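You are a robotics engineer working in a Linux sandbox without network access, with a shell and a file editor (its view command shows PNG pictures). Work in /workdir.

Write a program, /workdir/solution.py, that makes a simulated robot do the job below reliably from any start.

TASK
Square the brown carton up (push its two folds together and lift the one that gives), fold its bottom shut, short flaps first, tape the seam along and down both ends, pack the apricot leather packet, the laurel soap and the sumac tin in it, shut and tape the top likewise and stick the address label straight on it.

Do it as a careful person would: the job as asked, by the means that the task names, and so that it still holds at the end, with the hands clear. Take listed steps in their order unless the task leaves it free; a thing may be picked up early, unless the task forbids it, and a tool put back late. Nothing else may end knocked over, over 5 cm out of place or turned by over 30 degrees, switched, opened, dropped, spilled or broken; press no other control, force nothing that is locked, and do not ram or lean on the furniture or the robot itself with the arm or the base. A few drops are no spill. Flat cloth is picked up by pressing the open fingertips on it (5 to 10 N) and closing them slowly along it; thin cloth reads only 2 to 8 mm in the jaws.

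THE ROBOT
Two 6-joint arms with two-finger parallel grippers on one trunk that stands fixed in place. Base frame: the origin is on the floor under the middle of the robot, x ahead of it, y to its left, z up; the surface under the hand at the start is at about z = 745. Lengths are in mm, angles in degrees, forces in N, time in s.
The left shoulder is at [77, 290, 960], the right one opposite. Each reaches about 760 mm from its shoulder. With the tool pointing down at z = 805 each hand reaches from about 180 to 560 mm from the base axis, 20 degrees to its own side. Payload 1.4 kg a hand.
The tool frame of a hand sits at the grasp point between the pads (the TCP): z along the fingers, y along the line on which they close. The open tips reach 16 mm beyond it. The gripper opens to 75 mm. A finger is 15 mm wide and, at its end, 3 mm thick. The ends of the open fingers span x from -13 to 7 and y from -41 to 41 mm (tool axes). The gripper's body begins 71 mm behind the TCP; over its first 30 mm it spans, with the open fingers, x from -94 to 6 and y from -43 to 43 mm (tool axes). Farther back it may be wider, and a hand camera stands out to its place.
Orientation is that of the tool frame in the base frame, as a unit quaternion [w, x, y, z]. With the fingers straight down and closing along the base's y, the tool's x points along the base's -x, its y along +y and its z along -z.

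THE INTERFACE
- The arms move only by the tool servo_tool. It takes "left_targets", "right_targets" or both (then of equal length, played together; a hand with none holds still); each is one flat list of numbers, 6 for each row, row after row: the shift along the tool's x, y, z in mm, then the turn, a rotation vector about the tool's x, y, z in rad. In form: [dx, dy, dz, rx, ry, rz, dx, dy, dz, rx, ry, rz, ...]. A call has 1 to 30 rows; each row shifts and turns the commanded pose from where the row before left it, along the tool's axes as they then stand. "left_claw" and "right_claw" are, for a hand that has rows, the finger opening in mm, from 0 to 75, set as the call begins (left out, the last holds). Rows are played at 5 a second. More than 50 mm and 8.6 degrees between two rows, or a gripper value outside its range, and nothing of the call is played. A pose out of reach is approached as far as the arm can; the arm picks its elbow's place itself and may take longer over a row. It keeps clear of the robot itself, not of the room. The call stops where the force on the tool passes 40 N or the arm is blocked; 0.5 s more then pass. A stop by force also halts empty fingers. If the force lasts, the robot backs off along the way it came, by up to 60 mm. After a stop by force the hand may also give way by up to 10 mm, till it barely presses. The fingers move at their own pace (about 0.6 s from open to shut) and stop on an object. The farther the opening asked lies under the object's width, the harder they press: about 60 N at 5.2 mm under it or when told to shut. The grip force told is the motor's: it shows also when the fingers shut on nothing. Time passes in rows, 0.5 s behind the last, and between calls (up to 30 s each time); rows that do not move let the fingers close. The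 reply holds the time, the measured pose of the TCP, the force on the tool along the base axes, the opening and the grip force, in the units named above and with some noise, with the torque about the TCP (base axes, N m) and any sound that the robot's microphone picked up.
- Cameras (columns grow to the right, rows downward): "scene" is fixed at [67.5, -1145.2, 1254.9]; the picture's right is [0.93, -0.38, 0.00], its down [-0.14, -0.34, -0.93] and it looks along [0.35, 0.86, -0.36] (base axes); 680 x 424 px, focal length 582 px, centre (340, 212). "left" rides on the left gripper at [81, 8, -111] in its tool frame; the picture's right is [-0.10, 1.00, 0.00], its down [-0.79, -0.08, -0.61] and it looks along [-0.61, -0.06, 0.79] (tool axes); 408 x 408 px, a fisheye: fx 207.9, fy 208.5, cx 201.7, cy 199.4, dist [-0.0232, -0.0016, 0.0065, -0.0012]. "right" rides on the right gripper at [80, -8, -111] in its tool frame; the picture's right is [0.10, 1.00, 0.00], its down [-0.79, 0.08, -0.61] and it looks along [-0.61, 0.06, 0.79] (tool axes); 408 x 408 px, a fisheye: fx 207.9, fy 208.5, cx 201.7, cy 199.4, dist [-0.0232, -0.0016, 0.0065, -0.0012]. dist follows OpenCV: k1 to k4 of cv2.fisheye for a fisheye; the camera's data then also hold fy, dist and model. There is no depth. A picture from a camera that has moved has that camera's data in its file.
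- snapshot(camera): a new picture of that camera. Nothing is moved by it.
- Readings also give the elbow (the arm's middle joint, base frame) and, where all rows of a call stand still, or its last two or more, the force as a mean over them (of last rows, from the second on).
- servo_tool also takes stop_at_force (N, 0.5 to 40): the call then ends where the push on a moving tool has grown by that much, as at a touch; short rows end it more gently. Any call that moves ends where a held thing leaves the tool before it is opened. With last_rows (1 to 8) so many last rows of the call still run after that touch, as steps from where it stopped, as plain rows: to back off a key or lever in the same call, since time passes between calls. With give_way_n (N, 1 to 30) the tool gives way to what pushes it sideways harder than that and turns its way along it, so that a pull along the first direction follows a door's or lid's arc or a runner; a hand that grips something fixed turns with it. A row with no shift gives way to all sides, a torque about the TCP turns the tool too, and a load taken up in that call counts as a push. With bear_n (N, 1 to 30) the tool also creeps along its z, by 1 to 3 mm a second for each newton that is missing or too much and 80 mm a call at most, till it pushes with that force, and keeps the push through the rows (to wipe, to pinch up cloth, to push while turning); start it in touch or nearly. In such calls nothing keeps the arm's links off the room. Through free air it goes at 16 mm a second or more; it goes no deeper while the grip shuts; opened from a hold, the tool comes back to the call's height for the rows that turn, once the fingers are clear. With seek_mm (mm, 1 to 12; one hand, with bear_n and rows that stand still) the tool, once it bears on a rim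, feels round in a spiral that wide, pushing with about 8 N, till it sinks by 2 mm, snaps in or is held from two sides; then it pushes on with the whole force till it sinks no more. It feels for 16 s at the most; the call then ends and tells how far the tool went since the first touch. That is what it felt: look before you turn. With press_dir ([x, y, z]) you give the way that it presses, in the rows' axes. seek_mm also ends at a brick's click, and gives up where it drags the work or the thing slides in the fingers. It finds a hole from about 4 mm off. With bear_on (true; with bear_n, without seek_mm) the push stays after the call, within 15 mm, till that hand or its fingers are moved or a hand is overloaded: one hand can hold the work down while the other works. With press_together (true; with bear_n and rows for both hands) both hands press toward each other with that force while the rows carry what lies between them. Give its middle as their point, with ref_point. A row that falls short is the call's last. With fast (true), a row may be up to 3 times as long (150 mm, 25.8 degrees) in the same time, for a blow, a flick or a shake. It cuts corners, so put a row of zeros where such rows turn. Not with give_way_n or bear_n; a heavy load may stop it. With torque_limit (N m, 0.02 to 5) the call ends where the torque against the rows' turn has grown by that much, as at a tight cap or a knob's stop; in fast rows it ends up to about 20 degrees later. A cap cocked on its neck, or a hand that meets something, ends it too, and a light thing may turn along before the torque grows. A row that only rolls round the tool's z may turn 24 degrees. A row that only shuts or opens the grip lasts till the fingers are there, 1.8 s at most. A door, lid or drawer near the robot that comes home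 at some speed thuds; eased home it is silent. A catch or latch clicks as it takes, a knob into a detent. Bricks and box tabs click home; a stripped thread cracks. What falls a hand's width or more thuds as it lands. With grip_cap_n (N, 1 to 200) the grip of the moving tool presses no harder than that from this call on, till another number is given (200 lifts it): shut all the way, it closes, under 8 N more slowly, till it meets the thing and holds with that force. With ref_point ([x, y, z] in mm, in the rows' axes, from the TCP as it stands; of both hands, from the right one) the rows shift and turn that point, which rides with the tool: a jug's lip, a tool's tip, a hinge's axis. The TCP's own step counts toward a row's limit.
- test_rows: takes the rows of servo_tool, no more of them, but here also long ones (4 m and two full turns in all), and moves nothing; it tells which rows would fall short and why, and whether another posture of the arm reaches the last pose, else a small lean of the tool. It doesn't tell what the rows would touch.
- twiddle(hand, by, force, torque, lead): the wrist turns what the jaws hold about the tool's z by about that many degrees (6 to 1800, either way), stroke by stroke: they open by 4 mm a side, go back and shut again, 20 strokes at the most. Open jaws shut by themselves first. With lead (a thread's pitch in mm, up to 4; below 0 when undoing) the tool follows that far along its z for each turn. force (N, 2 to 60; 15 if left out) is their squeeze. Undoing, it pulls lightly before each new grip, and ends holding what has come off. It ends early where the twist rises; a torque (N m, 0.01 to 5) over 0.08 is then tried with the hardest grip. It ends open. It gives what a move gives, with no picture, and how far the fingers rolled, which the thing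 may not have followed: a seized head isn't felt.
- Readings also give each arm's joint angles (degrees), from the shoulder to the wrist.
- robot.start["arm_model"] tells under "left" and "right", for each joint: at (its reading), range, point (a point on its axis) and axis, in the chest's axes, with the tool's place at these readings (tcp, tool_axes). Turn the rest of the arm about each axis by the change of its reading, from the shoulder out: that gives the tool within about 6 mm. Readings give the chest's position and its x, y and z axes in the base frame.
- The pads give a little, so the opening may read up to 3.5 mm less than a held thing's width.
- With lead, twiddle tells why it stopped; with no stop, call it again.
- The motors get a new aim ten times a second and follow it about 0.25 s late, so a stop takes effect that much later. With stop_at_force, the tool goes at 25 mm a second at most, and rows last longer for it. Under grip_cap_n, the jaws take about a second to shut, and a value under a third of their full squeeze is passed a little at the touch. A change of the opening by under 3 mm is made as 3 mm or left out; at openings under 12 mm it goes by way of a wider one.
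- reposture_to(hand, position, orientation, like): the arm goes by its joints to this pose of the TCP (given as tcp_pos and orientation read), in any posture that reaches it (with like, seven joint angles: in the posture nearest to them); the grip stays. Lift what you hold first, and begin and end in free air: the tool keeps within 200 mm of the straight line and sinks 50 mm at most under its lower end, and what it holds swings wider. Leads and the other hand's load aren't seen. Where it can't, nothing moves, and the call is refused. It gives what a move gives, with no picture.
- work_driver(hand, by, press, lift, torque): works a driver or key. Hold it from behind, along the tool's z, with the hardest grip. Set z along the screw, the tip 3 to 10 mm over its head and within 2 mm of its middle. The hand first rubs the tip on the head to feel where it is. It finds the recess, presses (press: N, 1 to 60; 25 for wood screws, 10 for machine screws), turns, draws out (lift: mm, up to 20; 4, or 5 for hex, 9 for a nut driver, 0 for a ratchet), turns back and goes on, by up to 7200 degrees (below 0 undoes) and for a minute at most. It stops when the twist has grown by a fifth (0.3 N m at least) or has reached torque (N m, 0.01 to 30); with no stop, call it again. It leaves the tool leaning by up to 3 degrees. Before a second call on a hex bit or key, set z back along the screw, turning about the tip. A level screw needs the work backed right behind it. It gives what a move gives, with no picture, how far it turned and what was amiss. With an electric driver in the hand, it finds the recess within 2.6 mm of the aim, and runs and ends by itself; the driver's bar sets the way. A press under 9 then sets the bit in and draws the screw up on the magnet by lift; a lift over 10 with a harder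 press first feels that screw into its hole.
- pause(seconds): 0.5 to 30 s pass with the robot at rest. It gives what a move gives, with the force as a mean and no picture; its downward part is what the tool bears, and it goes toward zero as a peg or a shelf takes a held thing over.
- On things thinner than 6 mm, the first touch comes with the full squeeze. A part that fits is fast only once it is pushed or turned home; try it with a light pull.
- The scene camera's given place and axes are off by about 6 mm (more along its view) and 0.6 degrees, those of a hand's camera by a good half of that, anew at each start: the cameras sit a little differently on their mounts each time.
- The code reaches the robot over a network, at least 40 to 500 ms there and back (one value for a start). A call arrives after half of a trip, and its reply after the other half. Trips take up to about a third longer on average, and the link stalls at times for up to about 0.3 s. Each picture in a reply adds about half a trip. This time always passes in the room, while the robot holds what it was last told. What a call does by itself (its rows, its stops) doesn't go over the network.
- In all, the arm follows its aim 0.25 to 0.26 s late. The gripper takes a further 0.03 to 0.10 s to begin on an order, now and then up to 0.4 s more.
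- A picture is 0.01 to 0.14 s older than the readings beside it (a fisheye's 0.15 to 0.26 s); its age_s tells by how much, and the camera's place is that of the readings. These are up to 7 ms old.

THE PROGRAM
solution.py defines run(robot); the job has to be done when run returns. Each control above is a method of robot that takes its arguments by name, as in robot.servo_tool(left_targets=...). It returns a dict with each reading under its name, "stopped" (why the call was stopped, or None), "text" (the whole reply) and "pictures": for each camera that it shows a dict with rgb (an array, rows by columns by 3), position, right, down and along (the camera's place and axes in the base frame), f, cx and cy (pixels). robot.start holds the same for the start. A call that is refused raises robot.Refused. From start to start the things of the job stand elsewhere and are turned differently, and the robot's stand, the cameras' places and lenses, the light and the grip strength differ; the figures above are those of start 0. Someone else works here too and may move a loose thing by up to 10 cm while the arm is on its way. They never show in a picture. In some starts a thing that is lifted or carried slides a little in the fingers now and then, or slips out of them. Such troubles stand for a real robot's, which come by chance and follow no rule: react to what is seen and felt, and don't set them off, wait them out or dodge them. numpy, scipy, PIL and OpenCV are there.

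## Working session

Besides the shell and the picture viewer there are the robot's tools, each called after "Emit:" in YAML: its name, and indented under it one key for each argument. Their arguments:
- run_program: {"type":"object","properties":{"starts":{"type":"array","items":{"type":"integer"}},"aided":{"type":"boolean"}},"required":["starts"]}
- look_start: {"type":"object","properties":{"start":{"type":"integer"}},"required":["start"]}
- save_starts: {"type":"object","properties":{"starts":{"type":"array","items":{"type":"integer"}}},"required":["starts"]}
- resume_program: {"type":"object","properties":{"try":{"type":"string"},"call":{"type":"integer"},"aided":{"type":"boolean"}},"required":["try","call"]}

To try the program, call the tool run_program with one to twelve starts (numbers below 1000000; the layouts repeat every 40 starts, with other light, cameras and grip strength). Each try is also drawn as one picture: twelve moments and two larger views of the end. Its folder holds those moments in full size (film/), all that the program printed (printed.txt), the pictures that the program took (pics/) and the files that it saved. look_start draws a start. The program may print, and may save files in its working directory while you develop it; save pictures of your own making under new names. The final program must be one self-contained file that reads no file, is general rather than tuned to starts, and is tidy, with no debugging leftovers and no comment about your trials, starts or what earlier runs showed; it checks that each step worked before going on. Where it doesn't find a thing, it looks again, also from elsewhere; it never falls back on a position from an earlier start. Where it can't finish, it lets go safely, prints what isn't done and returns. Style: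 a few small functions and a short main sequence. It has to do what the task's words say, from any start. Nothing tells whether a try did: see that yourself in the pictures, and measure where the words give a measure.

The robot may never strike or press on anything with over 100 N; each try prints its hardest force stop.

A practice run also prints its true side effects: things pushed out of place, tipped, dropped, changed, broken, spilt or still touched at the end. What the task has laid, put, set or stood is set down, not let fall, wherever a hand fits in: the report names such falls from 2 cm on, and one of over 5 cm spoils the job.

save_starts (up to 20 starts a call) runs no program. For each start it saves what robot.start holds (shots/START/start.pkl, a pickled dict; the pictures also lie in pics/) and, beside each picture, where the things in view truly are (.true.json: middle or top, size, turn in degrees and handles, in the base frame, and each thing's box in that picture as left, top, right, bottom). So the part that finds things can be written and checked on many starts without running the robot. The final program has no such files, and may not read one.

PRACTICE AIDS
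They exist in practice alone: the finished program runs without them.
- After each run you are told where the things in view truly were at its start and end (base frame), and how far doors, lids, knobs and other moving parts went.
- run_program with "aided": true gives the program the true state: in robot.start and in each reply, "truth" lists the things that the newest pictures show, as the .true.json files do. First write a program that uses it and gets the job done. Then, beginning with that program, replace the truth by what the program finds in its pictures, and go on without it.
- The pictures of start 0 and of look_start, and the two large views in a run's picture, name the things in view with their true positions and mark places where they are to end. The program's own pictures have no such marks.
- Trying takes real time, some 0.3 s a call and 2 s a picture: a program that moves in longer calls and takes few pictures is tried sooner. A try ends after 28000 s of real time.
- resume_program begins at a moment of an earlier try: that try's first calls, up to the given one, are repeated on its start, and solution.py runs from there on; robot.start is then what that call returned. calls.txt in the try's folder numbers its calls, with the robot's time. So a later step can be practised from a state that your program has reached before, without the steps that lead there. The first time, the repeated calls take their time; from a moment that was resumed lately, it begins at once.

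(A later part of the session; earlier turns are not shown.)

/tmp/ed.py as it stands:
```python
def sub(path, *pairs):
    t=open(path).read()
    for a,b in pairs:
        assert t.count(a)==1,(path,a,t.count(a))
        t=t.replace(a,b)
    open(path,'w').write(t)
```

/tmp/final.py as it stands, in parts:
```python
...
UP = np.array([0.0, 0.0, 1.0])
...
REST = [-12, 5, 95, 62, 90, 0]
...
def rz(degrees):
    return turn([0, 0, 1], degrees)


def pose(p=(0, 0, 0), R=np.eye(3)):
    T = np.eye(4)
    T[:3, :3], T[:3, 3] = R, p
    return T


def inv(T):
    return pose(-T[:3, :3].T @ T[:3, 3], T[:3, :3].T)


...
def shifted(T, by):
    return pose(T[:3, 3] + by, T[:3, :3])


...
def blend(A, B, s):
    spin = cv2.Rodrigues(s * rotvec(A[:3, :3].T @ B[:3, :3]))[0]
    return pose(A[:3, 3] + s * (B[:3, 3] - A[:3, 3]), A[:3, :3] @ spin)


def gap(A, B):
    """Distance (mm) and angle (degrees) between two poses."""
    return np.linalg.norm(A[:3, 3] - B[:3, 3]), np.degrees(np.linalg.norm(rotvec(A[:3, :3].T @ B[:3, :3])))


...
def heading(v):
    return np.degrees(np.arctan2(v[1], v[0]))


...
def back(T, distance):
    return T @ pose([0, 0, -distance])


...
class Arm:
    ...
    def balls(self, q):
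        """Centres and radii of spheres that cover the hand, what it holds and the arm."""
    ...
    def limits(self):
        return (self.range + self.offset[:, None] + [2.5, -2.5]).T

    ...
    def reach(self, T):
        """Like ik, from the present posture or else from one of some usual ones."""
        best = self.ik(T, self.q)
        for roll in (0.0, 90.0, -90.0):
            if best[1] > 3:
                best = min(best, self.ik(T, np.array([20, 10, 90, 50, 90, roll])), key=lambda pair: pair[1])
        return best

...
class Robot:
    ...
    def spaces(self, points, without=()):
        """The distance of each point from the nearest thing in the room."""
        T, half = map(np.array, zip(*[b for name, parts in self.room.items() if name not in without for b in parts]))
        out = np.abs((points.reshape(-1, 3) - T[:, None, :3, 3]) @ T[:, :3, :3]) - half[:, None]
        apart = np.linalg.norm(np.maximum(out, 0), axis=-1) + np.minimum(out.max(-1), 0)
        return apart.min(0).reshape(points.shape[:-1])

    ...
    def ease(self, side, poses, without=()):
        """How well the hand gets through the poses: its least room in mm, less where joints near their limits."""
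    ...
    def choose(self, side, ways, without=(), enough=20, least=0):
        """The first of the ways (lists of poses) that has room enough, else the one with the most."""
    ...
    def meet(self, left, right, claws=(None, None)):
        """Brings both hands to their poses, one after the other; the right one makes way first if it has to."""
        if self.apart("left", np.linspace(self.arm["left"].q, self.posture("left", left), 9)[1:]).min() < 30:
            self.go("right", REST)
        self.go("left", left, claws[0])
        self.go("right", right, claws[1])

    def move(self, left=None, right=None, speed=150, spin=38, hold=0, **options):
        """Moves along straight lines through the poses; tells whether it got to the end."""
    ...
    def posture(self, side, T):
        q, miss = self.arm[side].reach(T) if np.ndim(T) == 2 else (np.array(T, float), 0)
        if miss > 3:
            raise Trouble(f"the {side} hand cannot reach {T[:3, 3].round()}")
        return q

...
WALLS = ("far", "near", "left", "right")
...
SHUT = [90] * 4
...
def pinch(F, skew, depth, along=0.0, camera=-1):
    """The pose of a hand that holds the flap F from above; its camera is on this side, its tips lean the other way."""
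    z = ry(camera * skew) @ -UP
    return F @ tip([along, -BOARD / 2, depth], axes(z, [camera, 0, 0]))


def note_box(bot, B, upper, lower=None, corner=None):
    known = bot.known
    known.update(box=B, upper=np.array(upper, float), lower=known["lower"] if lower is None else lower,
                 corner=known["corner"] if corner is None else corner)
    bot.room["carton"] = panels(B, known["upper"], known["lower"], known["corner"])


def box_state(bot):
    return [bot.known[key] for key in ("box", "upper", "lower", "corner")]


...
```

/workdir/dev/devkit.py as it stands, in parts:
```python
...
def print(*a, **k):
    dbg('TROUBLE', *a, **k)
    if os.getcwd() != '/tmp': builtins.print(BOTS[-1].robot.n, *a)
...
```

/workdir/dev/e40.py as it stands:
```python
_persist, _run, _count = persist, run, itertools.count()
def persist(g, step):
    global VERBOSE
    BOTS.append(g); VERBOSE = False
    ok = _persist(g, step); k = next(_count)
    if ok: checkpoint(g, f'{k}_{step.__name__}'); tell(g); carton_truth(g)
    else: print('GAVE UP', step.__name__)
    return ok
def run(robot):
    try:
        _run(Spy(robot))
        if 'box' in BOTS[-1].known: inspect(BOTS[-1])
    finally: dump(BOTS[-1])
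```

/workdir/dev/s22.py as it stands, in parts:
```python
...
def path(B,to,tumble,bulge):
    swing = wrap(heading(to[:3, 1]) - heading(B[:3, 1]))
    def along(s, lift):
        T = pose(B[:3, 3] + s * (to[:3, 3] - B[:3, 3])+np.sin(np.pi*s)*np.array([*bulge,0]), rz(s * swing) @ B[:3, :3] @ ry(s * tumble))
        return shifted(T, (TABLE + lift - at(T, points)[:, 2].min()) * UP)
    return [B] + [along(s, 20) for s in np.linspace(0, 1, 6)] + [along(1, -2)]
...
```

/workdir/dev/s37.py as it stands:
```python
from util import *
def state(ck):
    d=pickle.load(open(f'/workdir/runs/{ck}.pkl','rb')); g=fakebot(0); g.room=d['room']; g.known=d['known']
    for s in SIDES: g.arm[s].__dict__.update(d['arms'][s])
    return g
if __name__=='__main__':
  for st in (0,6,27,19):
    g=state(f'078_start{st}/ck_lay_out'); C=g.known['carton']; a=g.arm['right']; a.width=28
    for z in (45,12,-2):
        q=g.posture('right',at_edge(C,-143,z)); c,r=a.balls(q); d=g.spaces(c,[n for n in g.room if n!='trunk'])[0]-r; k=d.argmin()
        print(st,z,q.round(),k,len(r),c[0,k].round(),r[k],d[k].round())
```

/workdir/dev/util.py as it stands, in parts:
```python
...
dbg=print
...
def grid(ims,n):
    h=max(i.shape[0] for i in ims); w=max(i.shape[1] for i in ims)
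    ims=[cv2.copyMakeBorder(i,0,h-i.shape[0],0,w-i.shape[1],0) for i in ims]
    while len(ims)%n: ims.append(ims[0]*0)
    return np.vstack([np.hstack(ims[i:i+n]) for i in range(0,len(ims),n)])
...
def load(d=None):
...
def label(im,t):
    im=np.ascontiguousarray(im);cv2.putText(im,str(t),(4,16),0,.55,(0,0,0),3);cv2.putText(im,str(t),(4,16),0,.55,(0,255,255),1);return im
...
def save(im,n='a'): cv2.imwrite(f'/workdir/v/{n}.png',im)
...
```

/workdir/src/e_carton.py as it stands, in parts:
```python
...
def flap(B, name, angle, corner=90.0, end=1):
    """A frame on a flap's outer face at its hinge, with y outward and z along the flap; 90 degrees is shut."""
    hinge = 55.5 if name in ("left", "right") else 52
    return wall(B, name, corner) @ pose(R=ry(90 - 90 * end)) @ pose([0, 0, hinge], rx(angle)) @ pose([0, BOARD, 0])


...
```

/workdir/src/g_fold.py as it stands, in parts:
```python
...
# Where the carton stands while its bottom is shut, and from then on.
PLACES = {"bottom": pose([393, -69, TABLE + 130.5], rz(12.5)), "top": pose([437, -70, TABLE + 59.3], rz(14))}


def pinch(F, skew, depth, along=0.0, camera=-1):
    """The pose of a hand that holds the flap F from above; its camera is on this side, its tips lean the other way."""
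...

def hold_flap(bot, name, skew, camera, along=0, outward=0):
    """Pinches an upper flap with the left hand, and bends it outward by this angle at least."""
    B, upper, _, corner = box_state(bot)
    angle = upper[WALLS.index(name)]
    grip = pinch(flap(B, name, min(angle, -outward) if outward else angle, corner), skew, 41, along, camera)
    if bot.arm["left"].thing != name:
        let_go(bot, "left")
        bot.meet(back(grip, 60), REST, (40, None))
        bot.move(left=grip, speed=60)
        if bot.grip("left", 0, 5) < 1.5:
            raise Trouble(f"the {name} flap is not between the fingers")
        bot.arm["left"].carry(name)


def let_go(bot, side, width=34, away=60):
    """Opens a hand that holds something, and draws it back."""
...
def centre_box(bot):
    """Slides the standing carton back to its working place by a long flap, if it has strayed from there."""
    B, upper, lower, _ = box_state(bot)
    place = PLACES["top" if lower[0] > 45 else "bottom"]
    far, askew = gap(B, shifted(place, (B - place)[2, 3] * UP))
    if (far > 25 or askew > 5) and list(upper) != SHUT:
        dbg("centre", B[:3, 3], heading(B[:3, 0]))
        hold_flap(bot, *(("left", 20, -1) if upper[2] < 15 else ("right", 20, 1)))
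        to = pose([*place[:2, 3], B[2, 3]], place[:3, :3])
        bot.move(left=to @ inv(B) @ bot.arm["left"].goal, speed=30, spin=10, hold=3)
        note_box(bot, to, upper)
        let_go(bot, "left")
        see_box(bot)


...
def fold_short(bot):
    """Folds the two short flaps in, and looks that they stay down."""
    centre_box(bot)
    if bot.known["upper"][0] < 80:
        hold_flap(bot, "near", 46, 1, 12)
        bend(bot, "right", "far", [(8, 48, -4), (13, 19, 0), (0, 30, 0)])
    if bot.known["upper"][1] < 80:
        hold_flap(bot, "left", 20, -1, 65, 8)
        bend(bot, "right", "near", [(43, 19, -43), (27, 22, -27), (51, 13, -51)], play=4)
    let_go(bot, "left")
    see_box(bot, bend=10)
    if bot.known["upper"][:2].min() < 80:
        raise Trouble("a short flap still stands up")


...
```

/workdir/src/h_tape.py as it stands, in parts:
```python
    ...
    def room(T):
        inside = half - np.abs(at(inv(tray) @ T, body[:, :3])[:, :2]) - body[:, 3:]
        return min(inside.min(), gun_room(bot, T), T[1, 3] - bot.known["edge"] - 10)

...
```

View /workdir/v/a.png

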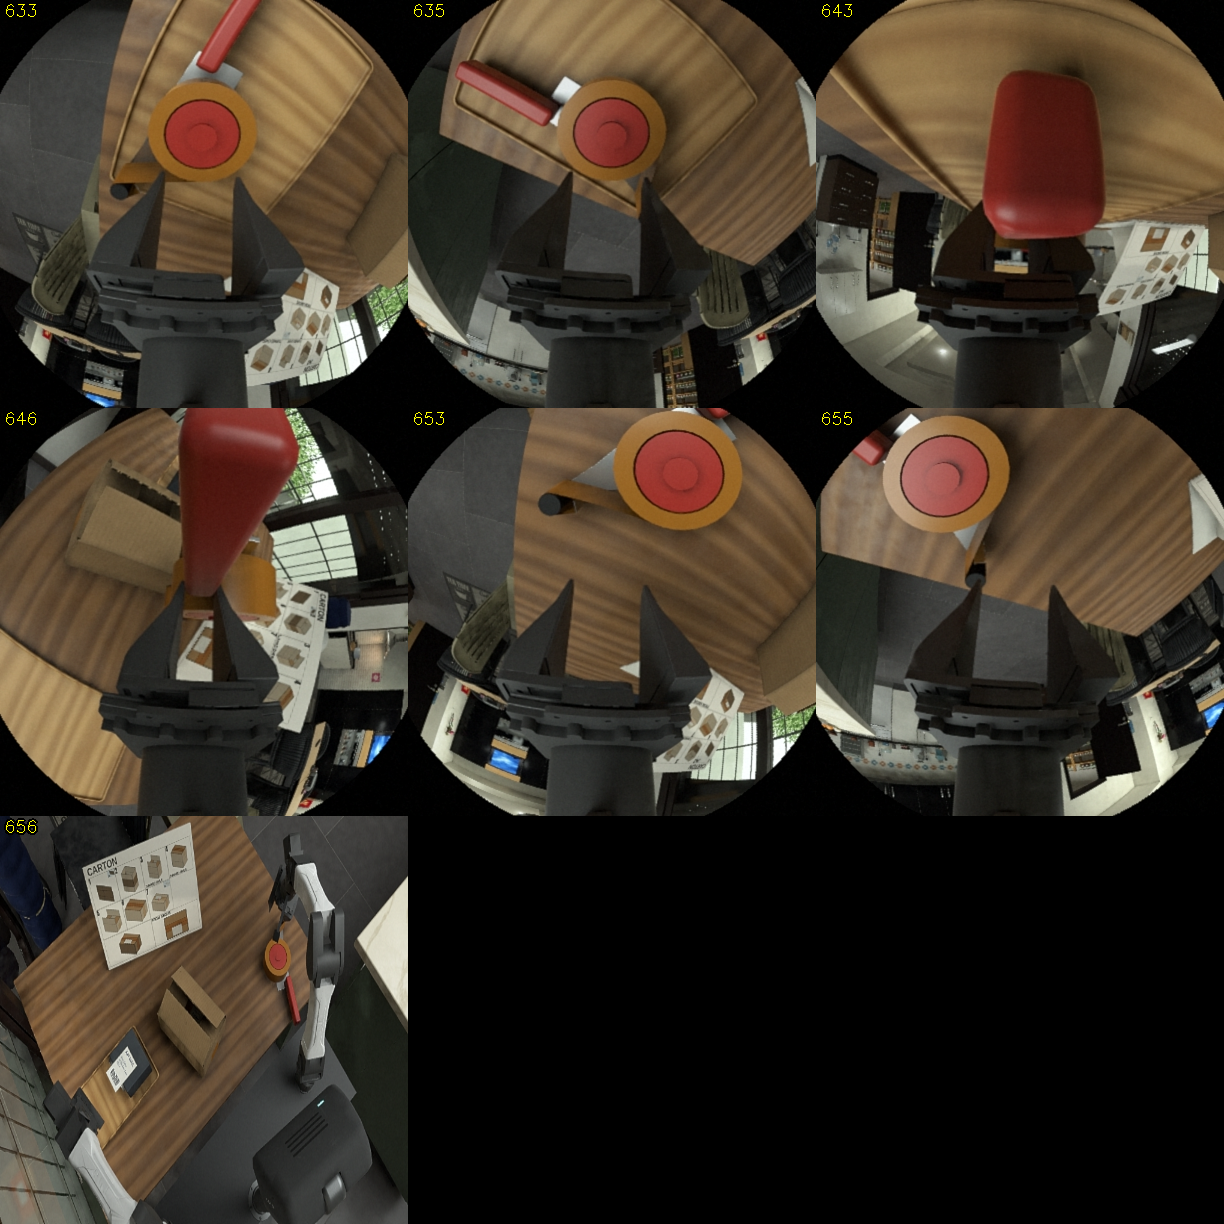

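```bash
cd /workdir/dev; cat > s42.py <<'E'
from s37 import *
V,_,log=load('089_start181')
for n,name,r in log:
    if 616<=n<=626:
        print(n,name,r.get('left_tcp_pos'),r.get('left_wrist_force'),r.get('left_grip_width'),[(x['name'][13:],x['centre'],x.get('yaw'),x.get('tilt'),x.get('now')) for x in (r.get('truth') or []) if x['name'] in('brown carton','brown carton right top flap')])
idx=[i for i,v in enumerate(V) if 612<=v.n<=626]
ims=[label(cv2.resize(V[i].rgb[:,:,::-1],(408,408)) if V[i].arm else cv2.resize(V[i].rgb[100:372,250:522,::-1],(408,408)),str(V[i].n)) for i in idx]
save(grid(ims,3))
g=state('089_start181/ck_12_pack')
for corner in (87.7,90,92.3):
    B,upper,lower,_=box_state(g); note_box(g,B,upper,lower,corner); g.arm['left'].width=40
    grip=pinch(flap(B,'near',upper[1],corner),46,41,12,1)
    out=[]
    for d in (60,40,20,0):
        q=g.posture('left',back(grip,d)); c,r=g.arm['left'].balls(q)
        row=[]
        for k,part in enumerate(g.room['carton']):
            keep=g.room; g.room={'x':[part]}; s=g.spaces(c)[0]-r; g.room=keep
            if s.min()<12: row.append((k,int(s.argmin()),round(s.min())))
        out.append(row)
    print(corner,out)
E
python3 s42.py; cat ../src/e_carton.py
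```

```text
616 servo_tool [387.3, 369.9, 1001.6] [-0.4, -0.6, 0.4] 60.8 [('', [455.0, -143.0, 802.0], -165.0, 90, None), ('right top flap', [330.0, -96.0, 892.0], None, None, 0.4)]
617 snapshot None None None [('', [455.0, -143.0, 802.0], -165.0, 90, None), ('right top flap', [330.0, -96.0, 892.0], None, None, 0.4)]
618 servo_tool [387.6, 369.8, 1001.0] [-1.4, -0.1, -0.1] 39.6 [('', [455.0, -143.0, 802.0], -165.0, 90, None), ('right top flap', [330.0, -96.0, 892.0], None, None, 0.4)]
619 servo_tool [308.5, -33.3, 946.7] [2.3, 0.5, 1.2] 39.6 [('', [459.0, -154.0, 802.0], -160.0, 89, None), ('right top flap', [331.0, -121.0, 893.0], None, None, 0.4)]
620 reposture_to [308.8, -32.9, 946.8] [-0.3, 0.8, 0.3] 39.6 [('', [459.0, -154.0, 802.0], -160.0, 89, None), ('right top flap', [331.0, -121.0, 893.0], None, None, 0.4)]
621 servo_tool [308.7, -32.9, 946.7] [0.2, 0.5, 0.7] 39.6 [('', [459.0, -154.0, 802.0], -160.0, 89, None), ('right top flap', [331.0, -121.0, 893.0], None, None, 0.4)]
622 servo_tool [316.4, -71.1, 909.3] [-3.2, 5.4, 3.9] 39.6 [('', [470.0, -174.0, 800.0], -159.0, 75, None), ('right top flap', [350.0, -166.0, 907.0], None, None, 0.4)]
623 servo_tool [316.9, -71.9, 909.7] [-1.7, 3.6, 2.0] 0.0 [('', [469.0, -172.0, 800.0], -158.0, 76, None), ('right top flap', [349.0, -164.0, 906.0], None, None, 0.4)]
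624 snapshot None None None [('', [469.0, -172.0, 800.0], -158.0, 76, None), ('right top flap', [349.0, -164.0, 906.0], None, None, 0.4)]
625 servo_tool [316.9, -71.9, 909.7] [-0.6, 3.1, 2.0] 0.0 [('', [469.0, -172.0, 800.0], -158.0, 76, None), ('right top flap', [349.0, -164.0, 906.0], None, None, 0.4)]
626 servo_tool [316.7, -72.0, 909.5] [-1.1, 2.3, 1.8] 0.0 [('', [469.0, -172.0, 800.0], -158.0, 76, None), ('right top flap', [349.0, -164.0, 906.0], None, None, 0.4)]
87.7 [[(6, 18, 9)], [(6, 20, 11)], [(5, 19, 9)], [(5, 20, 7), (6, 22, 11)]]
90 [[(6, 18, 8)], [(6, 19, 11)], [(5, 19, 9), (6, 22, 12)], [(5, 20, 7), (6, 22, 10)]]
92.3 [[(6, 18, 7)], [(6, 19, 10)], [(5, 19, 9), (6, 20, 11)], [(5, 20, 7), (6, 22, 9)]]


# ---------------------------------------------------------------- the carton's shape

# The carton's frame lies in its middle: x along the long walls, z toward the end that is worked on.
WALLS = ("far", "near", "left", "right")
BOARD = 3.6
SHUT = [90] * 4
FINGERS = np.array([(x, k * y, z) for z in np.linspace(16, -58, 16) for k in (-1, 1)
                    for thick in [np.interp(z, [-58, -30, -10, 16], [22, 15, 5, 3])]
                    for x, y in ((5, 0), (z - 22, 0), (5, thick), (z - 22, min(thick, 6)), (max(z - 22, -25), thick))])


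def wall(B, name, corner=90.0):
    """A frame in the middle of a wall's inner face, with y outward; corner is the angle between the walls."""
    half = B @ pose(R=rz(180 * (name in ("near", "right"))))
    if name in ("left", "right"):
        return half @ pose(rz(corner) @ [75, 0, 0])
    return half @ pose([110, 0, 0], rz(corner - 180))


def flap(B, name, angle, corner=90.0, end=1):
    """A frame on a flap's outer face at its hinge, with y outward and z along the flap; 90 degrees is shut."""
    hinge = 55.5 if name in ("left", "right") else 52
    return wall(B, name, corner) @ pose(R=ry(90 - 90 * end)) @ pose([0, 0, hinge], rx(angle)) @ pose([0, BOARD, 0])


def panels(B, upper, lower, corner=90.0):
    """The four walls and the eight flaps, at these angles, as blocks."""
    sizes = (150, 150, 220, 220)
    parts = [block(wall(B, name, corner) @ pose([0, BOARD / 2, 0]), size + 4, BOARD, 111 if size > 200 else 104)
             for name, size in zip(WALLS, sizes)]
    return parts + [block(flap(B, name, angle, corner, end) @ pose([0, -BOARD / 2, 37.5]), size - 6, BOARD, 75)
                    for end, angles in ((1, upper), (-1, lower)) for name, size, angle in zip(WALLS, sizes, angles)]


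def faces(B, upper, lower, corner):
    """The carton as it looks: a taped end shows no seam between its long flaps, but the tape's edges."""
    parts = panels(B, upper, lower, corner)
    for k, end, angles in ((6, 1, upper), (10, -1, lower)):
        if list(angles) == SHUT:
            lid = B @ pose(R=ry(90 - 90 * end)) @ pose([0, 0, 55.5 + BOARD / 2])
            parts[k:k + 2] = block(lid, 214, 150, BOARD), block(lid, 226, 48, BOARD)
    return parts


def tube(C, corner):
    """The frame of a carton that lies on its front wall, whose frame is C."""
    return C @ pose([0, 0, BOARD], rx(90)) @ pose(rz(corner) @ [75, 0, 0])


def touching(F, R, radius, along=0.0, finger=0, opening=0.0):
    """The pose in which one finger (or both, when shut) rests on the flap F with its tip this far from the hinge."""
    points = (FINGERS[finger * FINGERS[:, 1] >= 0] - [-1, 0, 16]) @ (F[:3, :3].T @ R).T
    return tip(at(F, [along, -points[points[:, 2] + radius < 77, 1].min(), radius]), R, y=finger * opening / 2)
```

View /workdir/v/a.png

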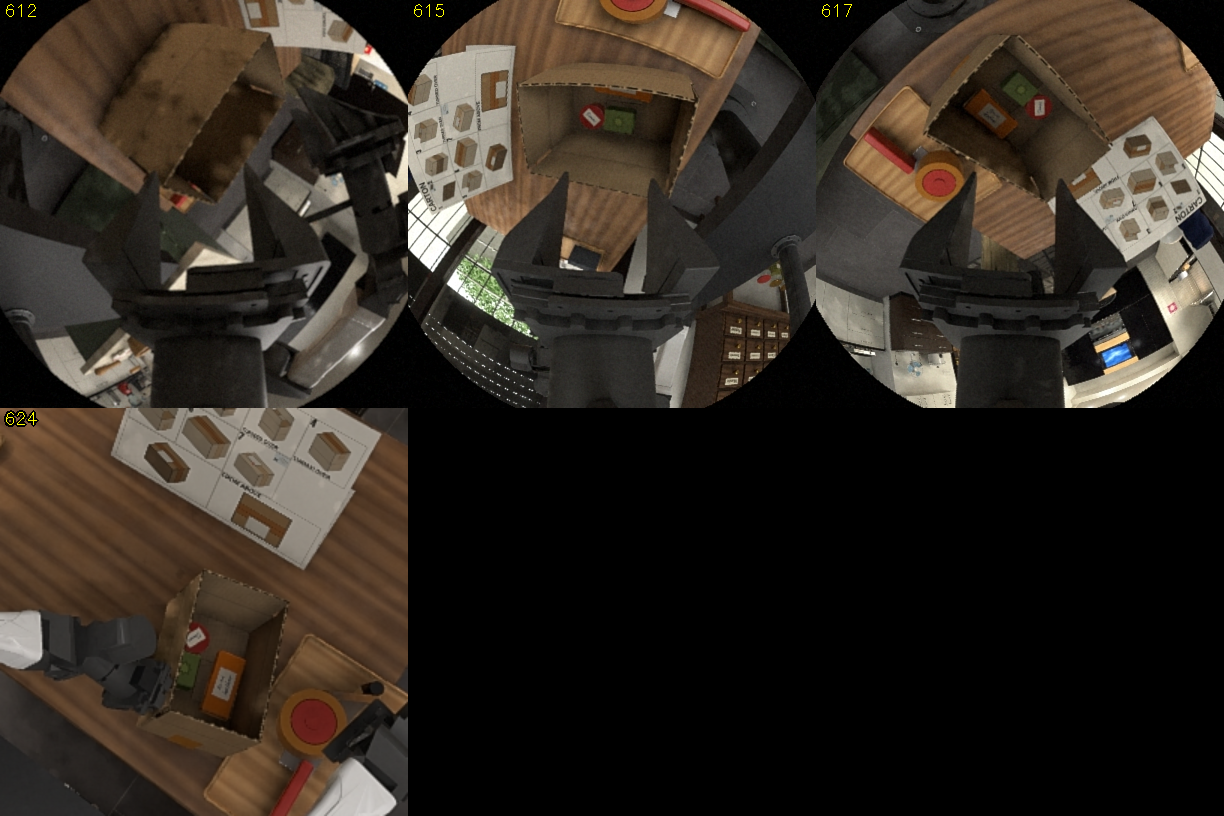

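```bash
cd /workdir/dev; cat ../src/d_trays.py; cat > s42.py <<'E'
from s37 import *
g=state('089_start181/ck_12_pack'); L=g.arm['left']; L.width=40; g.arm['right'].q=np.array(REST,float)
B0,upper,lower,corner=box_state(g)
print(L.limits().round())
for z in (803,876):
  for yaw in (-10,5,14,23,35):
    B=pose([425 if z<810 else 393,-92,z],rz(yaw)); note_box(g,B,upper,lower,corner); out=[]
    for name,skew,cam in (('left',20,-1),('left',35,-1),('left',45,-1),('left',20,1),('right',20,1),('right',20,-1),('right',35,-1),('near',46,1),('far',30,1)):
        grip=pinch(flap(B,name,0,corner),skew,41,0,cam)
        out.append(f"{name[0]}{skew},{cam}: {g.ease('left',[back(grip,60),grip],('carton',)):.0f}")
    print(z,yaw,*out,sep='  ', end=' ')
    grip=pinch(flap(B,'left',0,corner),20,41,0,-1); print(L.reach(back(grip,60))[0].round())
E
python3 s42.py
```

```text
# ---------------------------------------------------------------- making room

def rim_grips(name):
    """Poses of a hand that pinches a tray's rim, in the tray's frame; those near the middle of a side come first."""
    size = TRAYS[name][3]
    for along, tilt, about, flip in itertools.product((0, 30, -30, 70, -70, 105, -105), (0, 22, 40),
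                                                      (0, 90, 180, 270), (0, 180)):
        length, width = size[::-1] if about % 180 else size
        if abs(along) < length / 2 - 25:
            yield pose(R=rz(about)) @ tip([along, width / 2 - 3, 5], hand(flip, tilt), x=3 * (tilt > 0))


def drag_tray(bot, name, to):
    """Pinches a tray's rim, slides the tray with the things on it, and looks where it got to."""
    def ways():
        for grip in rim_grips(name):
            lever = np.cross((T @ grip)[:3, 3] - T[:3, 3], way)[2]
            if abs(lever) < 115 and (T @ grip)[1, 3] > bot.known["edge"] + 10:
                if bot.ease(side, [to @ grip, back(to @ grip, 60)], set(bot.room) - {"trunk", "wall"}) > 10:
                    yield [back(T @ grip, 60), T @ grip]

    side, T = TRAYS[name][0], bot.known[name]
    way = unit(to[:3, 3] - T[:3, 3])
    bot.go(other(side), REST)
    bot.grip(side, 18)
    above, grip = bot.choose(side, ways(), (name, "table"), enough=4, least=-6)
    dbg("rim", at(inv(T), grip[:3, 3]), (inv(T) @ grip)[:3, 2])
    bot.go(side, above)
    bot.settle(side, back(grip, 25))
    bot.move(**{side: grip, side + "_push": -(3 + bot.tries) * UP}, speed=30, hold=2)
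    if not 2 < bot.grip(side, 0, 5) < 12:
        raise Trouble(f"the {name}'s rim is not between the fingers")
    bot.arm[side].carry(name)
    snap(bot, "rim")
    end = to @ inv(T) @ grip
    bot.move(**{side: blend(grip, end, 0.1), side + "_push": 3 * way}, speed=20)
    bot.move(**{side: end}, speed=30, spin=6, hold=3)
    snap(bot, "slid")
    bot.move(**{side: end @ inv(bot.arm[side].true()) @ end}, speed=30, spin=6, hold=3)
    guess = bot.arm[side].true() @ inv(grip) @ T
    snap(bot, "slid")
    let_go(bot, side, 18)
    guess = pose([*guess[:2, 3], TABLE], rz(heading(guess[:3, 0])))
    note_tray(bot, name, guess)
    see_tray(bot, name)


def note_tray(bot, name, T):
    shift = pose([*T[:2, 3], TABLE], T[:3, :3]) @ inv(bot.known[name])
    for thing in {name, *TRAYS[name][1]} & set(bot.room):
        note(bot, thing, shift @ bot.known[thing])


def see_tray(bot, name):
    T = bot.known[name]
    views = [peek(bot, TRAYS[name][0], T[:3, 3], 320, rolls) for rolls in ((40, 20, 0), (-40, -20, 0))]
    T, quality = search(views, T, PARTS[name], [blend(*bot.known["moves"][name], s) for s in np.linspace(0, 1, 9)])
    dbg(name, T[:3, 3], heading(T[:3, 0]).round(), round(quality, 2))
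    if quality < 0.3:
        raise Trouble(f"the {name} is not to be seen")
    note_tray(bot, name, T)


def bring_tray(bot, name, to):
    def astray():
        return np.linalg.norm(at(bot.known[name], rim) - at(to, rim), axis=1).max()

    rim = outline(PARTS[name])[0]
    for allowed in (22, 32):
        if astray() > allowed:
            drag_tray(bot, name, to)
    if astray() > 42:
        raise Trouble(f"the {name} does not slide")


def make_room(bot):
    """Slides the gun's tray aside if it cramps the work, and the other one nearer if the packet is out of reach."""
    known = bot.known
    bot.meet(REST, REST, (0, 0))
    if "moves" not in known:
        known["moves"], T = {}, known["gun tray"]
        if at(T, outline(PARTS["gun tray"])[0])[:, 1].max() > -190:
            square = rz(180 * round(heading(T[:3, 0]) / 180))
            known["moves"]["gun tray"] = T, pose([min(T[0, 3], 470), max(-345, known["edge"] + 55), TABLE], square)
        elif handiness(bot, roomy_place(bot, known["carton"])) < 10:
            known["moves"]["gun tray"] = T, shifted(T, [0, -40, 0])
        beyond = np.linalg.norm(known["packet"][:2, 3] - [60, 300]) - 520
        if beyond > 25:
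            known["moves"]["label tray"] = known["label tray"], shifted(known["label tray"], [-1.1 * beyond, 0, 0])
    for name, (_, to) in known["moves"].items():
        if bot.tries:
            see_tray(bot, name)
        bring_tray(bot, name, to)


def push_carton_aside(bot):
    """Pushes the carton to the left with two fingertips, if the gun's tray or its handle's swing needs the room."""
    known, needed = bot.known, []
    if "box" not in known:
        return
    if "gun tray" in known["moves"]:
        needed.append(at(known["moves"]["gun tray"][0], outline(PARTS["gun tray"])[0])[:, 1].max() + 15)
    if gap(known["rack"], known["gun home"])[1] > 60:
        needed.append(known["gun tray"][1, 3] + 270)
    B, way = known["box"], max(needed, default=-np.inf) - outline(bot.room["carton"])[0][:, 1].min()
    if way > 0:
        start, by = backstop(B), (way + 12) * B[:3, 1] / B[1, 1]
        bot.meet(REST, shifted(start, -25 * B[:3, 1]), (None, 70))
        bot.move(right=[start, shifted(start, by)], speed=40, hold=2)
        bot.move(right=shifted(start, by - 30 * B[:3, 1]))
        note_box(bot, shifted(B, by), bot.known["upper"])
        see_box(bot)


def return_trays(bot):
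    for name, (home, _) in bot.known.get("moves", {}).items():
        see_tray(bot, name)
        bring_tray(bot, name, home)
[[-145.  -85.    5.  -84.    4. -119.]
 [ 171.  116.  173.   87.  175.  112.]]
803  -10  l20,-1: 50  l35,-1: 127  l45,-1: 104  l20,1: -212  r20,1: -83  r20,-1: -169  r35,-1: -201  n46,1: 125  f30,1: -172 [ 42.  40.  53.  70. 101.  31.]
803  5  l20,-1: 40  l35,-1: 101  l45,-1: 88  l20,1: -177  r20,1: -99  r20,-1: -147  r35,-1: -176  n46,1: 117  f30,1: -192 [ 45.  39.  55.  73. 105.  48.]
803  14  l20,-1: 28  l35,-1: 74  l45,-1: 83  l20,1: -160  r20,1: -107  r20,-1: -141  r35,-1: -164  n46,1: 112  f30,1: -208 [ 47.  40.  53.  77. 107.  59.]
803  23  l20,-1: 14  l35,-1: 42  l45,-1: 53  l20,1: -119  r20,1: -113  r20,-1: -137  r35,-1: -157  n46,1: 96  f30,1: -226 [ 48.  42.  50.  82. 109.  70.]
803  35  l20,-1: -63  l35,-1: -59  l45,-1: -74  l20,1: -108  r20,1: -123  r20,-1: -131  r35,-1: -144  n46,1: 80  f30,1: -255 [ 51.  46.  42.  87. 110.  85.]
876  -10  l20,-1: -57  l35,-1: 83  l45,-1: 131  l20,1: -234  r20,1: -95  r20,-1: -183  r35,-1: -214  n46,1: 107  f30,1: -185 [ 45.  42.  32.  87. 101.  34.]
876  5  l20,-1: -84  l35,-1: 47  l45,-1: 81  l20,1: -211  r20,1: -108  r20,-1: -160  r35,-1: -184  n46,1: 125  f30,1: -205 [ 48.  42.  32.  87. 106.  51.]
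876  14  l20,-1: -150  l35,-1: 18  l45,-1: 41  l20,1: -205  r20,1: -115  r20,-1: -158  r35,-1: -179  n46,1: 126  f30,1: -221 [ 50.  48.  16.  87. 108.  62.]
876  23  l20,-1: -126  l35,-1: -76  l45,-1: -54  l20,1: -201  r20,1: -123  r20,-1: -153  r35,-1: -172  n46,1: 116  f30,1: -241 [ 52.  50.  15.  87. 109.  74.]
876  35  l20,-1: -137  l35,-1: -140  l45,-1: -206  l20,1: -174  r20,1: -132  r20,-1: -144  r35,-1: -155  n46,1: 107  f30,1: -272 [ 54.  50.  15.  87. 110.  89.]
```

```bash
cd /workdir/dev; cat > s42.py <<'E'
from s37 import *
for run in ('089_start181','089_start70','089_start65'):
  for ck,name,skew,cam,along,outw in (('6_stand_up','near',46,1,12,0),('12_pack','near',46,1,12,0),('6_stand_up','left',20,-1,65,8),('12_pack','left',20,-1,65,8),('7_fold_short','left',20,-1,65,0),('13_fold_short','left',20,-1,65,0)):
    try: g=state(f'{run}/ck_{ck}')
    except: continue
    L=g.arm['left']; L.width=40; g.arm['right'].q=np.array(REST,float)
    B,upper,lower,corner=box_state(g); a=upper[WALLS.index(name)]
    grip=pinch(flap(B,name,min(a,-outw) if outw else a,corner),skew,41,along,cam)
    F=flap(B,name,a,corner)
    out=[]
    for o,u in ((60,0),(50,20),(40,35),(20,55),(0,65)):
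        P=shifted(back(grip,o),u*F[:3,2])
        out.append(f"{o},{u}: {g.ease('left',[P]):.0f}/{g.ease('left',[P],('carton',)):.0f}/{min(g.ease('left',[blend(P,grip,s)]) for s in np.linspace(0,1,6)):.0f}")
    print(run[-8:],ck,name,upper.round(),*out,sep='  ')
E
python3 s42.py
```

```text
start181  6_stand_up  near  [  0.   3. -27.  -1.]  60,0: 16/142/7  50,20: 25/142/7  40,35: 32/141/7  20,55: 37/140/7  0,65: 34/141/7
start181  12_pack  near  [-1.  3.  3.  8.]  60,0: 9/124/7  50,20: 22/134/7  40,35: 32/140/7  20,55: 37/140/7  0,65: 34/139/7
start181  6_stand_up  left  [  0.   3. -27.  -1.]  60,0: 27/113/8  50,20: 37/106/8  40,35: 42/102/8  20,55: 43/100/8  0,65: 35/105/8
start181  12_pack  left  [-1.  3.  3.  8.]  60,0: 24/72/-5  50,20: 34/62/-4  40,35: 40/56/-4  20,55: 42/50/-4  0,65: 34/53/-4
start181  7_fold_short  left  [104. 103. -26.   1.]  60,0: 27/110/8  50,20: 37/103/8  40,35: 42/99/8  20,55: 43/97/8  0,65: 35/102/8
_start70  6_stand_up  near  [  1.   4. -24.   3.]  60,0: 16/141/7  50,20: 25/132/7  40,35: 32/128/7  20,55: 37/124/7  0,65: 34/127/7
_start70  12_pack  near  [-1.  3.  1.  5.]  60,0: 9/114/7  50,20: 23/124/7  40,35: 32/132/7  20,55: 37/139/7  0,65: 34/139/7
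_start70  6_stand_up  left  [  1.   4. -24.   3.]  60,0: 27/87/8  50,20: 37/80/8  40,35: 42/76/8  20,55: 43/75/8  0,65: 35/79/8
_start70  12_pack  left  [-1.  3.  1.  5.]  60,0: 24/61/-3  50,20: 34/51/-3  40,35: 40/45/-3  20,55: 40/40/-3  0,65: 34/43/-3
_start70  7_fold_short  left  [102. 101. -24.   3.]  60,0: 27/88/8  50,20: 37/81/8  40,35: 42/77/8  20,55: 43/76/8  0,65: 35/80/8
_start70  13_fold_short  left  [102.  97.   0.   3.]  60,0: 11/11/8  50,20: 0/0/0  40,35: -60/-60/-60  20,55: -79/-79/-79  0,65: -64/-64/-64
_start65  6_stand_up  near  [ -1.   3. -24.   1.]  60,0: 16/143/7  50,20: 25/143/7  40,35: 32/139/7  20,55: 37/136/7  0,65: 34/139/7
_start65  12_pack  near  [0. 3. 5. 3.]  60,0: 5/118/5  50,20: 20/128/7  40,35: 30/135/7  20,55: 37/141/7  0,65: 34/140/7
_start65  6_stand_up  left  [ -1.   3. -24.   1.]  60,0: 27/96/8  50,20: 37/88/8  40,35: 42/84/8  20,55: 43/83/8  0,65: 35/87/8
_start65  12_pack  left  [0. 3. 5. 3.]  60,0: 24/67/-7  50,20: 34/57/-6  40,35: 40/50/-5  20,55: 42/44/-5  0,65: 34/47/-5
_start65  7_fold_short  left  [103. 101. -22.   2.]  60,0: 27/87/8  50,20: 37/80/8  40,35: 42/76/8  20,55: 43/74/8  0,65: 35/79/8
_start65  13_fold_short  left  [99. 99.  0.  2.]  60,0: 18/18/8  50,20: 5/5/5  40,35: -49/-49/-49  20,55: -71/-71/-71  0,65: -55/-55/-55
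```

```bash
cd /workdir; cat > /tmp/e.py <<'E'
import sys; sys.path.insert(0,'/tmp')
from ed import sub
sub('/workdir/src/g_fold.py',
('''def hold_flap(bot, name, skew, camera, along=0, outward=0):
    """Pinches an upper flap with the left hand, and bends it outward by this angle at least."""
    B, upper, _, corner = box_state(bot)
    angle = upper[WALLS.index(name)]
    grip = pinch(flap(B, name, min(angle, -outward) if outward else angle, corner), skew, 41, along, camera)
    if bot.arm["left"].thing != name:
        let_go(bot, "left")
        bot.meet(back(grip, 60), REST, (40, None))
        bot.move(left=grip, speed=60)
''','''def on_flap(bot, name, skew, camera, along, most=90):
    """The pose in which the left hand pinches an upper flap, and lets it lean inward by so much at most."""
    B, upper, _, corner = box_state(bot)
    return pinch(flap(B, name, min(upper[WALLS.index(name)], most), corner), skew, 41, along, camera)


def hold_flap(bot, name, skew, camera, along, most=90):
    if bot.arm["left"].thing != name:
        let_go(bot, "left")
        bot.grip("left", 40, 3)
        rise = -on_flap(bot, name, 0, camera, along)[:3, 2]
        ways = ([shifted(back(on_flap(bot, name, skew + more, camera, along), out), up * rise)]
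                for more, out, up in ((0, 35, 35), (15, 45, 22), (0, 60, 0)))
        bot.meet(bot.choose("left", ways, ("right",), enough=25, least=-10)[0], REST)
        bot.move(left=on_flap(bot, name, skew, camera, along, most), speed=60)
'''),
('''    """Slides the standing carton back to its working place by a long flap, if it has strayed from there."""
    B, upper, lower, _ = box_state(bot)
    place = PLACES["top" if lower[0] > 45 else "bottom"]
    far, askew = gap(B, shifted(place, (B - place)[2, 3] * UP))
    if (far > 25 or askew > 5) and list(upper) != SHUT:
        dbg("centre", B[:3, 3], heading(B[:3, 0]))
        hold_flap(bot, *(("left", 20, -1) if upper[2] < 15 else ("right", 20, 1)))
        to = pose([*place[:2, 3], B[2, 3]], place[:3, :3])
''','''    """Slides the standing carton back to its working place by a flap, if it has strayed from there."""
    def ease(hold):
        grip = on_flap(bot, *hold)
        return min(bot.ease("left", [back(grip, 40), grip], ("right",)),
                   bot.ease("left", [to @ inv(B) @ grip], ("right", "carton")), 4)

    B, upper, lower, _ = box_state(bot)
    place = PLACES["top" if lower[0] > 45 else "bottom"]
    to = pose([*place[:2, 3], B[2, 3]], place[:3, :3])
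    far, askew = gap(B, to)
    if (far > 25 or askew > 5) and list(upper) != SHUT:
        let_go(bot, "left")
        bot.grip("left", 40, 3)
        dbg("centre", B[:3, 3], heading(B[:3, 0]), [round(ease(hold)) for hold in FLAP_HOLDS])
        hold_flap(bot, *max(FLAP_HOLDS, key=ease))
'''),
('''rz(14))}

''','''rz(14))}
FLAP_HOLDS = (("left", 38, -1, 25), ("right", 20, 1, 0), ("near", 46, 1, 12), ("right", 0, 1, -40))

'''),
('''hold_flap(bot, "left", 20, -1, 65, 8)''','''hold_flap(bot, "left", 20, -1, 65, most=-8)'''))
E
python3 /tmp/e.py; grep -n "hold_flap" src/*.py; dev/mk.sh dev/e40.py; cd dev; cat > s42.py <<'E'
from s37 import *
g=state('089_start65/ck_12_pack'); L=g.arm['left']; L.width=40; g.arm['right'].q=np.array(REST,float); L.q=np.array(REST,float)
HOLDS=FLAP_HOLDS+(("left",20,-1,65),("right",20,1,40),("right",20,-1,0),("right",40,1,0),("right",0,-1,0),("left",20,1,0))
print(HOLDS)
for nm,lower in (('top',SHUT),('bottom',[0]*4)):
  for upper in ([0,3,3,3],[95,95,0,3],[95,95,0,53],[95,95,53,53]):
    if nm=='bottom' and upper[2]<10: upper=[*upper[:2],-25,upper[3]]
    to=PLACES[nm]; res=[]; cover=0; N=0
    for dx,dy,dyaw in itertools.product((-45,45),(-45,45),(-22,0,22)):
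        B=shifted(to@pose(R=rz(dyaw)),[dx,dy,0]); note_box(g,B,upper,lower,92)
        e=[]
        for h in HOLDS:
            grip=on_flap(g,*h)
            e.append(min(g.ease("left",[back(grip,40),grip],("right",)),g.ease("left",[to@inv(B)@grip],("right","carton"))))
        res.append(e)
    res=np.array(res); print(nm,upper,(res>0).sum(0),'covered',(res[:,:4]>0).any(1).sum(),(res>0).any(1).sum(),'of',len(res))
E
python3 s42.py
```

```text
src/g_fold.py:100:def hold_flap(bot, name, skew, camera, along, most=90):
src/g_fold.py:139:        hold_flap(bot, *max(FLAP_HOLDS, key=ease))
src/g_fold.py:217:        hold_flap(bot, "near", 46, 1, 12)
src/g_fold.py:220:        hold_flap(bot, "left", 20, -1, 65, most=-8)
src/g_fold.py:237:        hold_flap(bot, "left", 20, -1, 65)
(('left', 38, -1, 25), ('right', 20, 1, 0), ('near', 46, 1, 12), ('right', 0, 1, -40), ('left', 20, -1, 65), ('right', 20, 1, 40), ('right', 20, -1, 0), ('right', 40, 1, 0), ('right', 0, -1, 0), ('left', 20, 1, 0))
top [0, 3, 3, 3] [ 0  0 12  0  3  0  0  0  0  0] covered 12 12 of 12
top [95, 95, 0, 3] [0 0 0 0 7 0 0 0 0 0] covered 0 7 of 12
top [95, 95, 0, 53] [0 0 0 0 7 0 0 0 0 0] covered 0 7 of 12
top [95, 95, 53, 53] [0 0 0 0 0 0 0 0 0 0] covered 0 0 of 12
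bottom [0, 3, -25, 3] [ 0  0 12  0 12  0  0  0  0  0] covered 12 12 of 12
bottom [95, 95, -25, 3] [ 0  0  0  0 12  0  0  0  0  0] covered 0 12 of 12
bottom [95, 95, -25, 53] [ 0 12  0 10 12 12  0 12  7  0] covered 12 12 of 12
bottom [95, 95, 53, 53] [0 0 0 0 0 0 0 0 0 0] covered 0 0 of 12
```

```bash
cd /workdir/dev; grep -H -A2 "^centre" ../runs/08[2-9]_*/dev.txt | cut -c9-170 | head -40; cat > s42.py <<'E'
from s37 import *
g=state('089_start65/ck_12_pack'); L=g.arm['left']; L.width=40; g.arm['right'].q=np.array(REST,float); L.q=np.array(REST,float)
for nm,lower in (('top',SHUT),('bottom',[0]*4)):
  for upper in ([95,95,0,3],[95,95,0,53],[95,95,53,53]):
    if nm=='bottom' and upper[2]<10: upper=[*upper[:2],-25,upper[3]]
    to=PLACES[nm]; note_box(g,to,upper,lower,92); good=[]
    for h in itertools.product(('left','right'),(-20,0,20,35,50),(-1,1),(-65,0,40,65,85)):
        grip=on_flap(g,*h); a=g.ease("left",[back(grip,40),grip],("right","carton"))
        if a>15: good.append((h,round(a),round(g.ease("left",[back(grip,40),grip],("right",)))))
    good.sort(key=lambda x:-min(x[1],60+10*x[2]))
    print(nm,upper,*good[:9],sep='\n   ')
E
python3 s42.py
```

```text
086_start15/dev.txt:centre [432.3 -98.6 804.6] -0.36795154716199074
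086_start15/dev.txt-box [0.465, 0.466]
086_start15/dev.txt-gun [ 463.5 -504.1  747.3] -8.0 1.32 0.6

088_start195/dev.txt:centre [410.9 -70.3 802.7] 14.66372321484261
088_start195/dev.txt-box [0.463]
088_start195/dev.txt-TROUBLE fold_short: the near flap is not between the fingers

088_start25/dev.txt:centre [409.6 -67.1 804.2] 13.894350879835821
088_start25/dev.txt-box [0.493]
088_start25/dev.txt-TROUBLE fold_short: the near flap is not between the fingers

088_start30/dev.txt:centre [410.5 -68.2 806.1] 13.900079237795072
088_start30/dev.txt-box [0.438]
088_start30/dev.txt-TROUBLE fold_short: the near flap is not between the fingers

088_start32/dev.txt:centre [409.9 -70.1 804. ] 13.280276833205171
088_start32/dev.txt-box [0.456]
088_start32/dev.txt-TROUBLE fold_short: the near flap is not between the fingers

088_start43/dev.txt:centre [410.7 -68.5 804.5] 13.331285201324556
088_start43/dev.txt-box [0.453]
088_start43/dev.txt-TROUBLE fold_short: the near flap is not between the fingers

089_start181/dev.txt:centre [424.7 -92.4 800.7] 22.57020519917398
089_start181/dev.txt-TROUBLE fold_short: the left hand cannot reach [376. -37. 968.]
089_start181/dev.txt-['fold_short', 'centre_box', 'hold_flap', 'meet', 'posture']

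089_start181/dev.txt:centre [424.8 -91.9 800.4] 22.6640223548553
089_start181/dev.txt-TROUBLE fold_short: the left hand cannot reach [376. -37. 968.]
089_start181/dev.txt-['fold_short', 'centre_box', 'hold_flap', 'meet', 'posture']

089_start181/dev.txt:centre [425.1 -92.1 800.2] 22.489972417176702
089_start181/dev.txt-TROUBLE fold_short: the left hand cannot reach [377. -37. 968.]
089_start181/dev.txt-['fold_short', 'centre_box', 'hold_flap', 'meet', 'posture']
top
   [95, 95, 0, 3]
   (('left', 35, -1, 0), 91, 7)
   (('left', 50, -1, 0), 72, 7)
   (('left', 35, -1, 40), 94, 1)
   (('left', 35, -1, 65), 94, 1)
   (('left', 35, -1, 85), 92, 1)
   (('left', 35, -1, -65), 65, 7)
   (('left', 20, -1, -65), 51, 8)
   (('left', 20, -1, 0), 46, 8)
   (('left', 20, -1, 40), 36, 8)
top
   [95, 95, 0, 53]
   (('left', 35, -1, 0), 91, 7)
   (('left', 50, -1, 0), 72, 7)
   (('left', 35, -1, 40), 94, 1)
   (('left', 35, -1, 65), 94, 1)
   (('left', 35, -1, 85), 92, 1)
   (('left', 35, -1, -65), 65, 7)
   (('left', 20, -1, -65), 51, 8)
   (('left', 20, -1, 0), 46, 8)
   (('right', -20, -1, 85), 46, 7)
top
   [95, 95, 53, 53]
   (('right', -20, -1, 85), 46, -8)
   (('right', -20, -1, 65), 41, -11)
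   (('right', 50, 1, 65), 20, -12)
   (('right', 35, 1, -65), 121, -17)
   (('right', 35, 1, 0), 96, -17)
   (('right', 35, 1, 40), 62, -17)
   (('right', 35, 1, 65), 43, -17)
   (('right', 35, 1, 85), 32, -17)
   (('right', 50, 1, -65), 120, -17)
bottom
   [95, 95, -25, 3]
   (('left', 35, -1, 0), 121, 7)
   (('left', 20, -1, 0), 118, 8)
   (('left', 20, -1, -65), 116, 8)
   (('left', 20, -1, 40), 116, 8)
   (('left', 20, -1, 65), 114, 8)
   (('left', 20, -1, 85), 111, 8)
   (('left', 35, -1, -65), 108, 7)
   (('left', 50, -1, 0), 88, 7)
   (('left', 0, -1, -65), 75, 8)
bottom
   [95, 95, -25, 53]
   (('right', 20, 1, 0), 137, 8)
   (('right', 0, 1, 65), 136, 8)
   (('right', 0, 1, 40), 134, 8)
   (('right', 20, 1, -65), 131, 8)
   (('right', 0, 1, 0), 130, 8)
   (('right', 0, 1, 85), 129, 8)
   (('left', 35, -1, 0), 121, 7)
   (('right', 0, 1, -65), 119, 8)
   (('left', 20, -1, 0), 118, 8)
bottom
   [95, 95, 53, 53]
   (('right', 50, 1, 85), 54, -3)
   (('right', -20, -1, 85), 54, -8)
   (('right', -20, -1, 65), 48, -11)
   (('right', 50, 1, 65), 58, -12)
   (('right', 35, 1, -65), 134, -17)
   (('right', 35, 1, 0), 113, -17)
   (('right', 35, 1, 40), 90, -17)
   (('right', 35, 1, 65), 81, -17)
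   (('right', 35, 1, 85), 77, -17)
```

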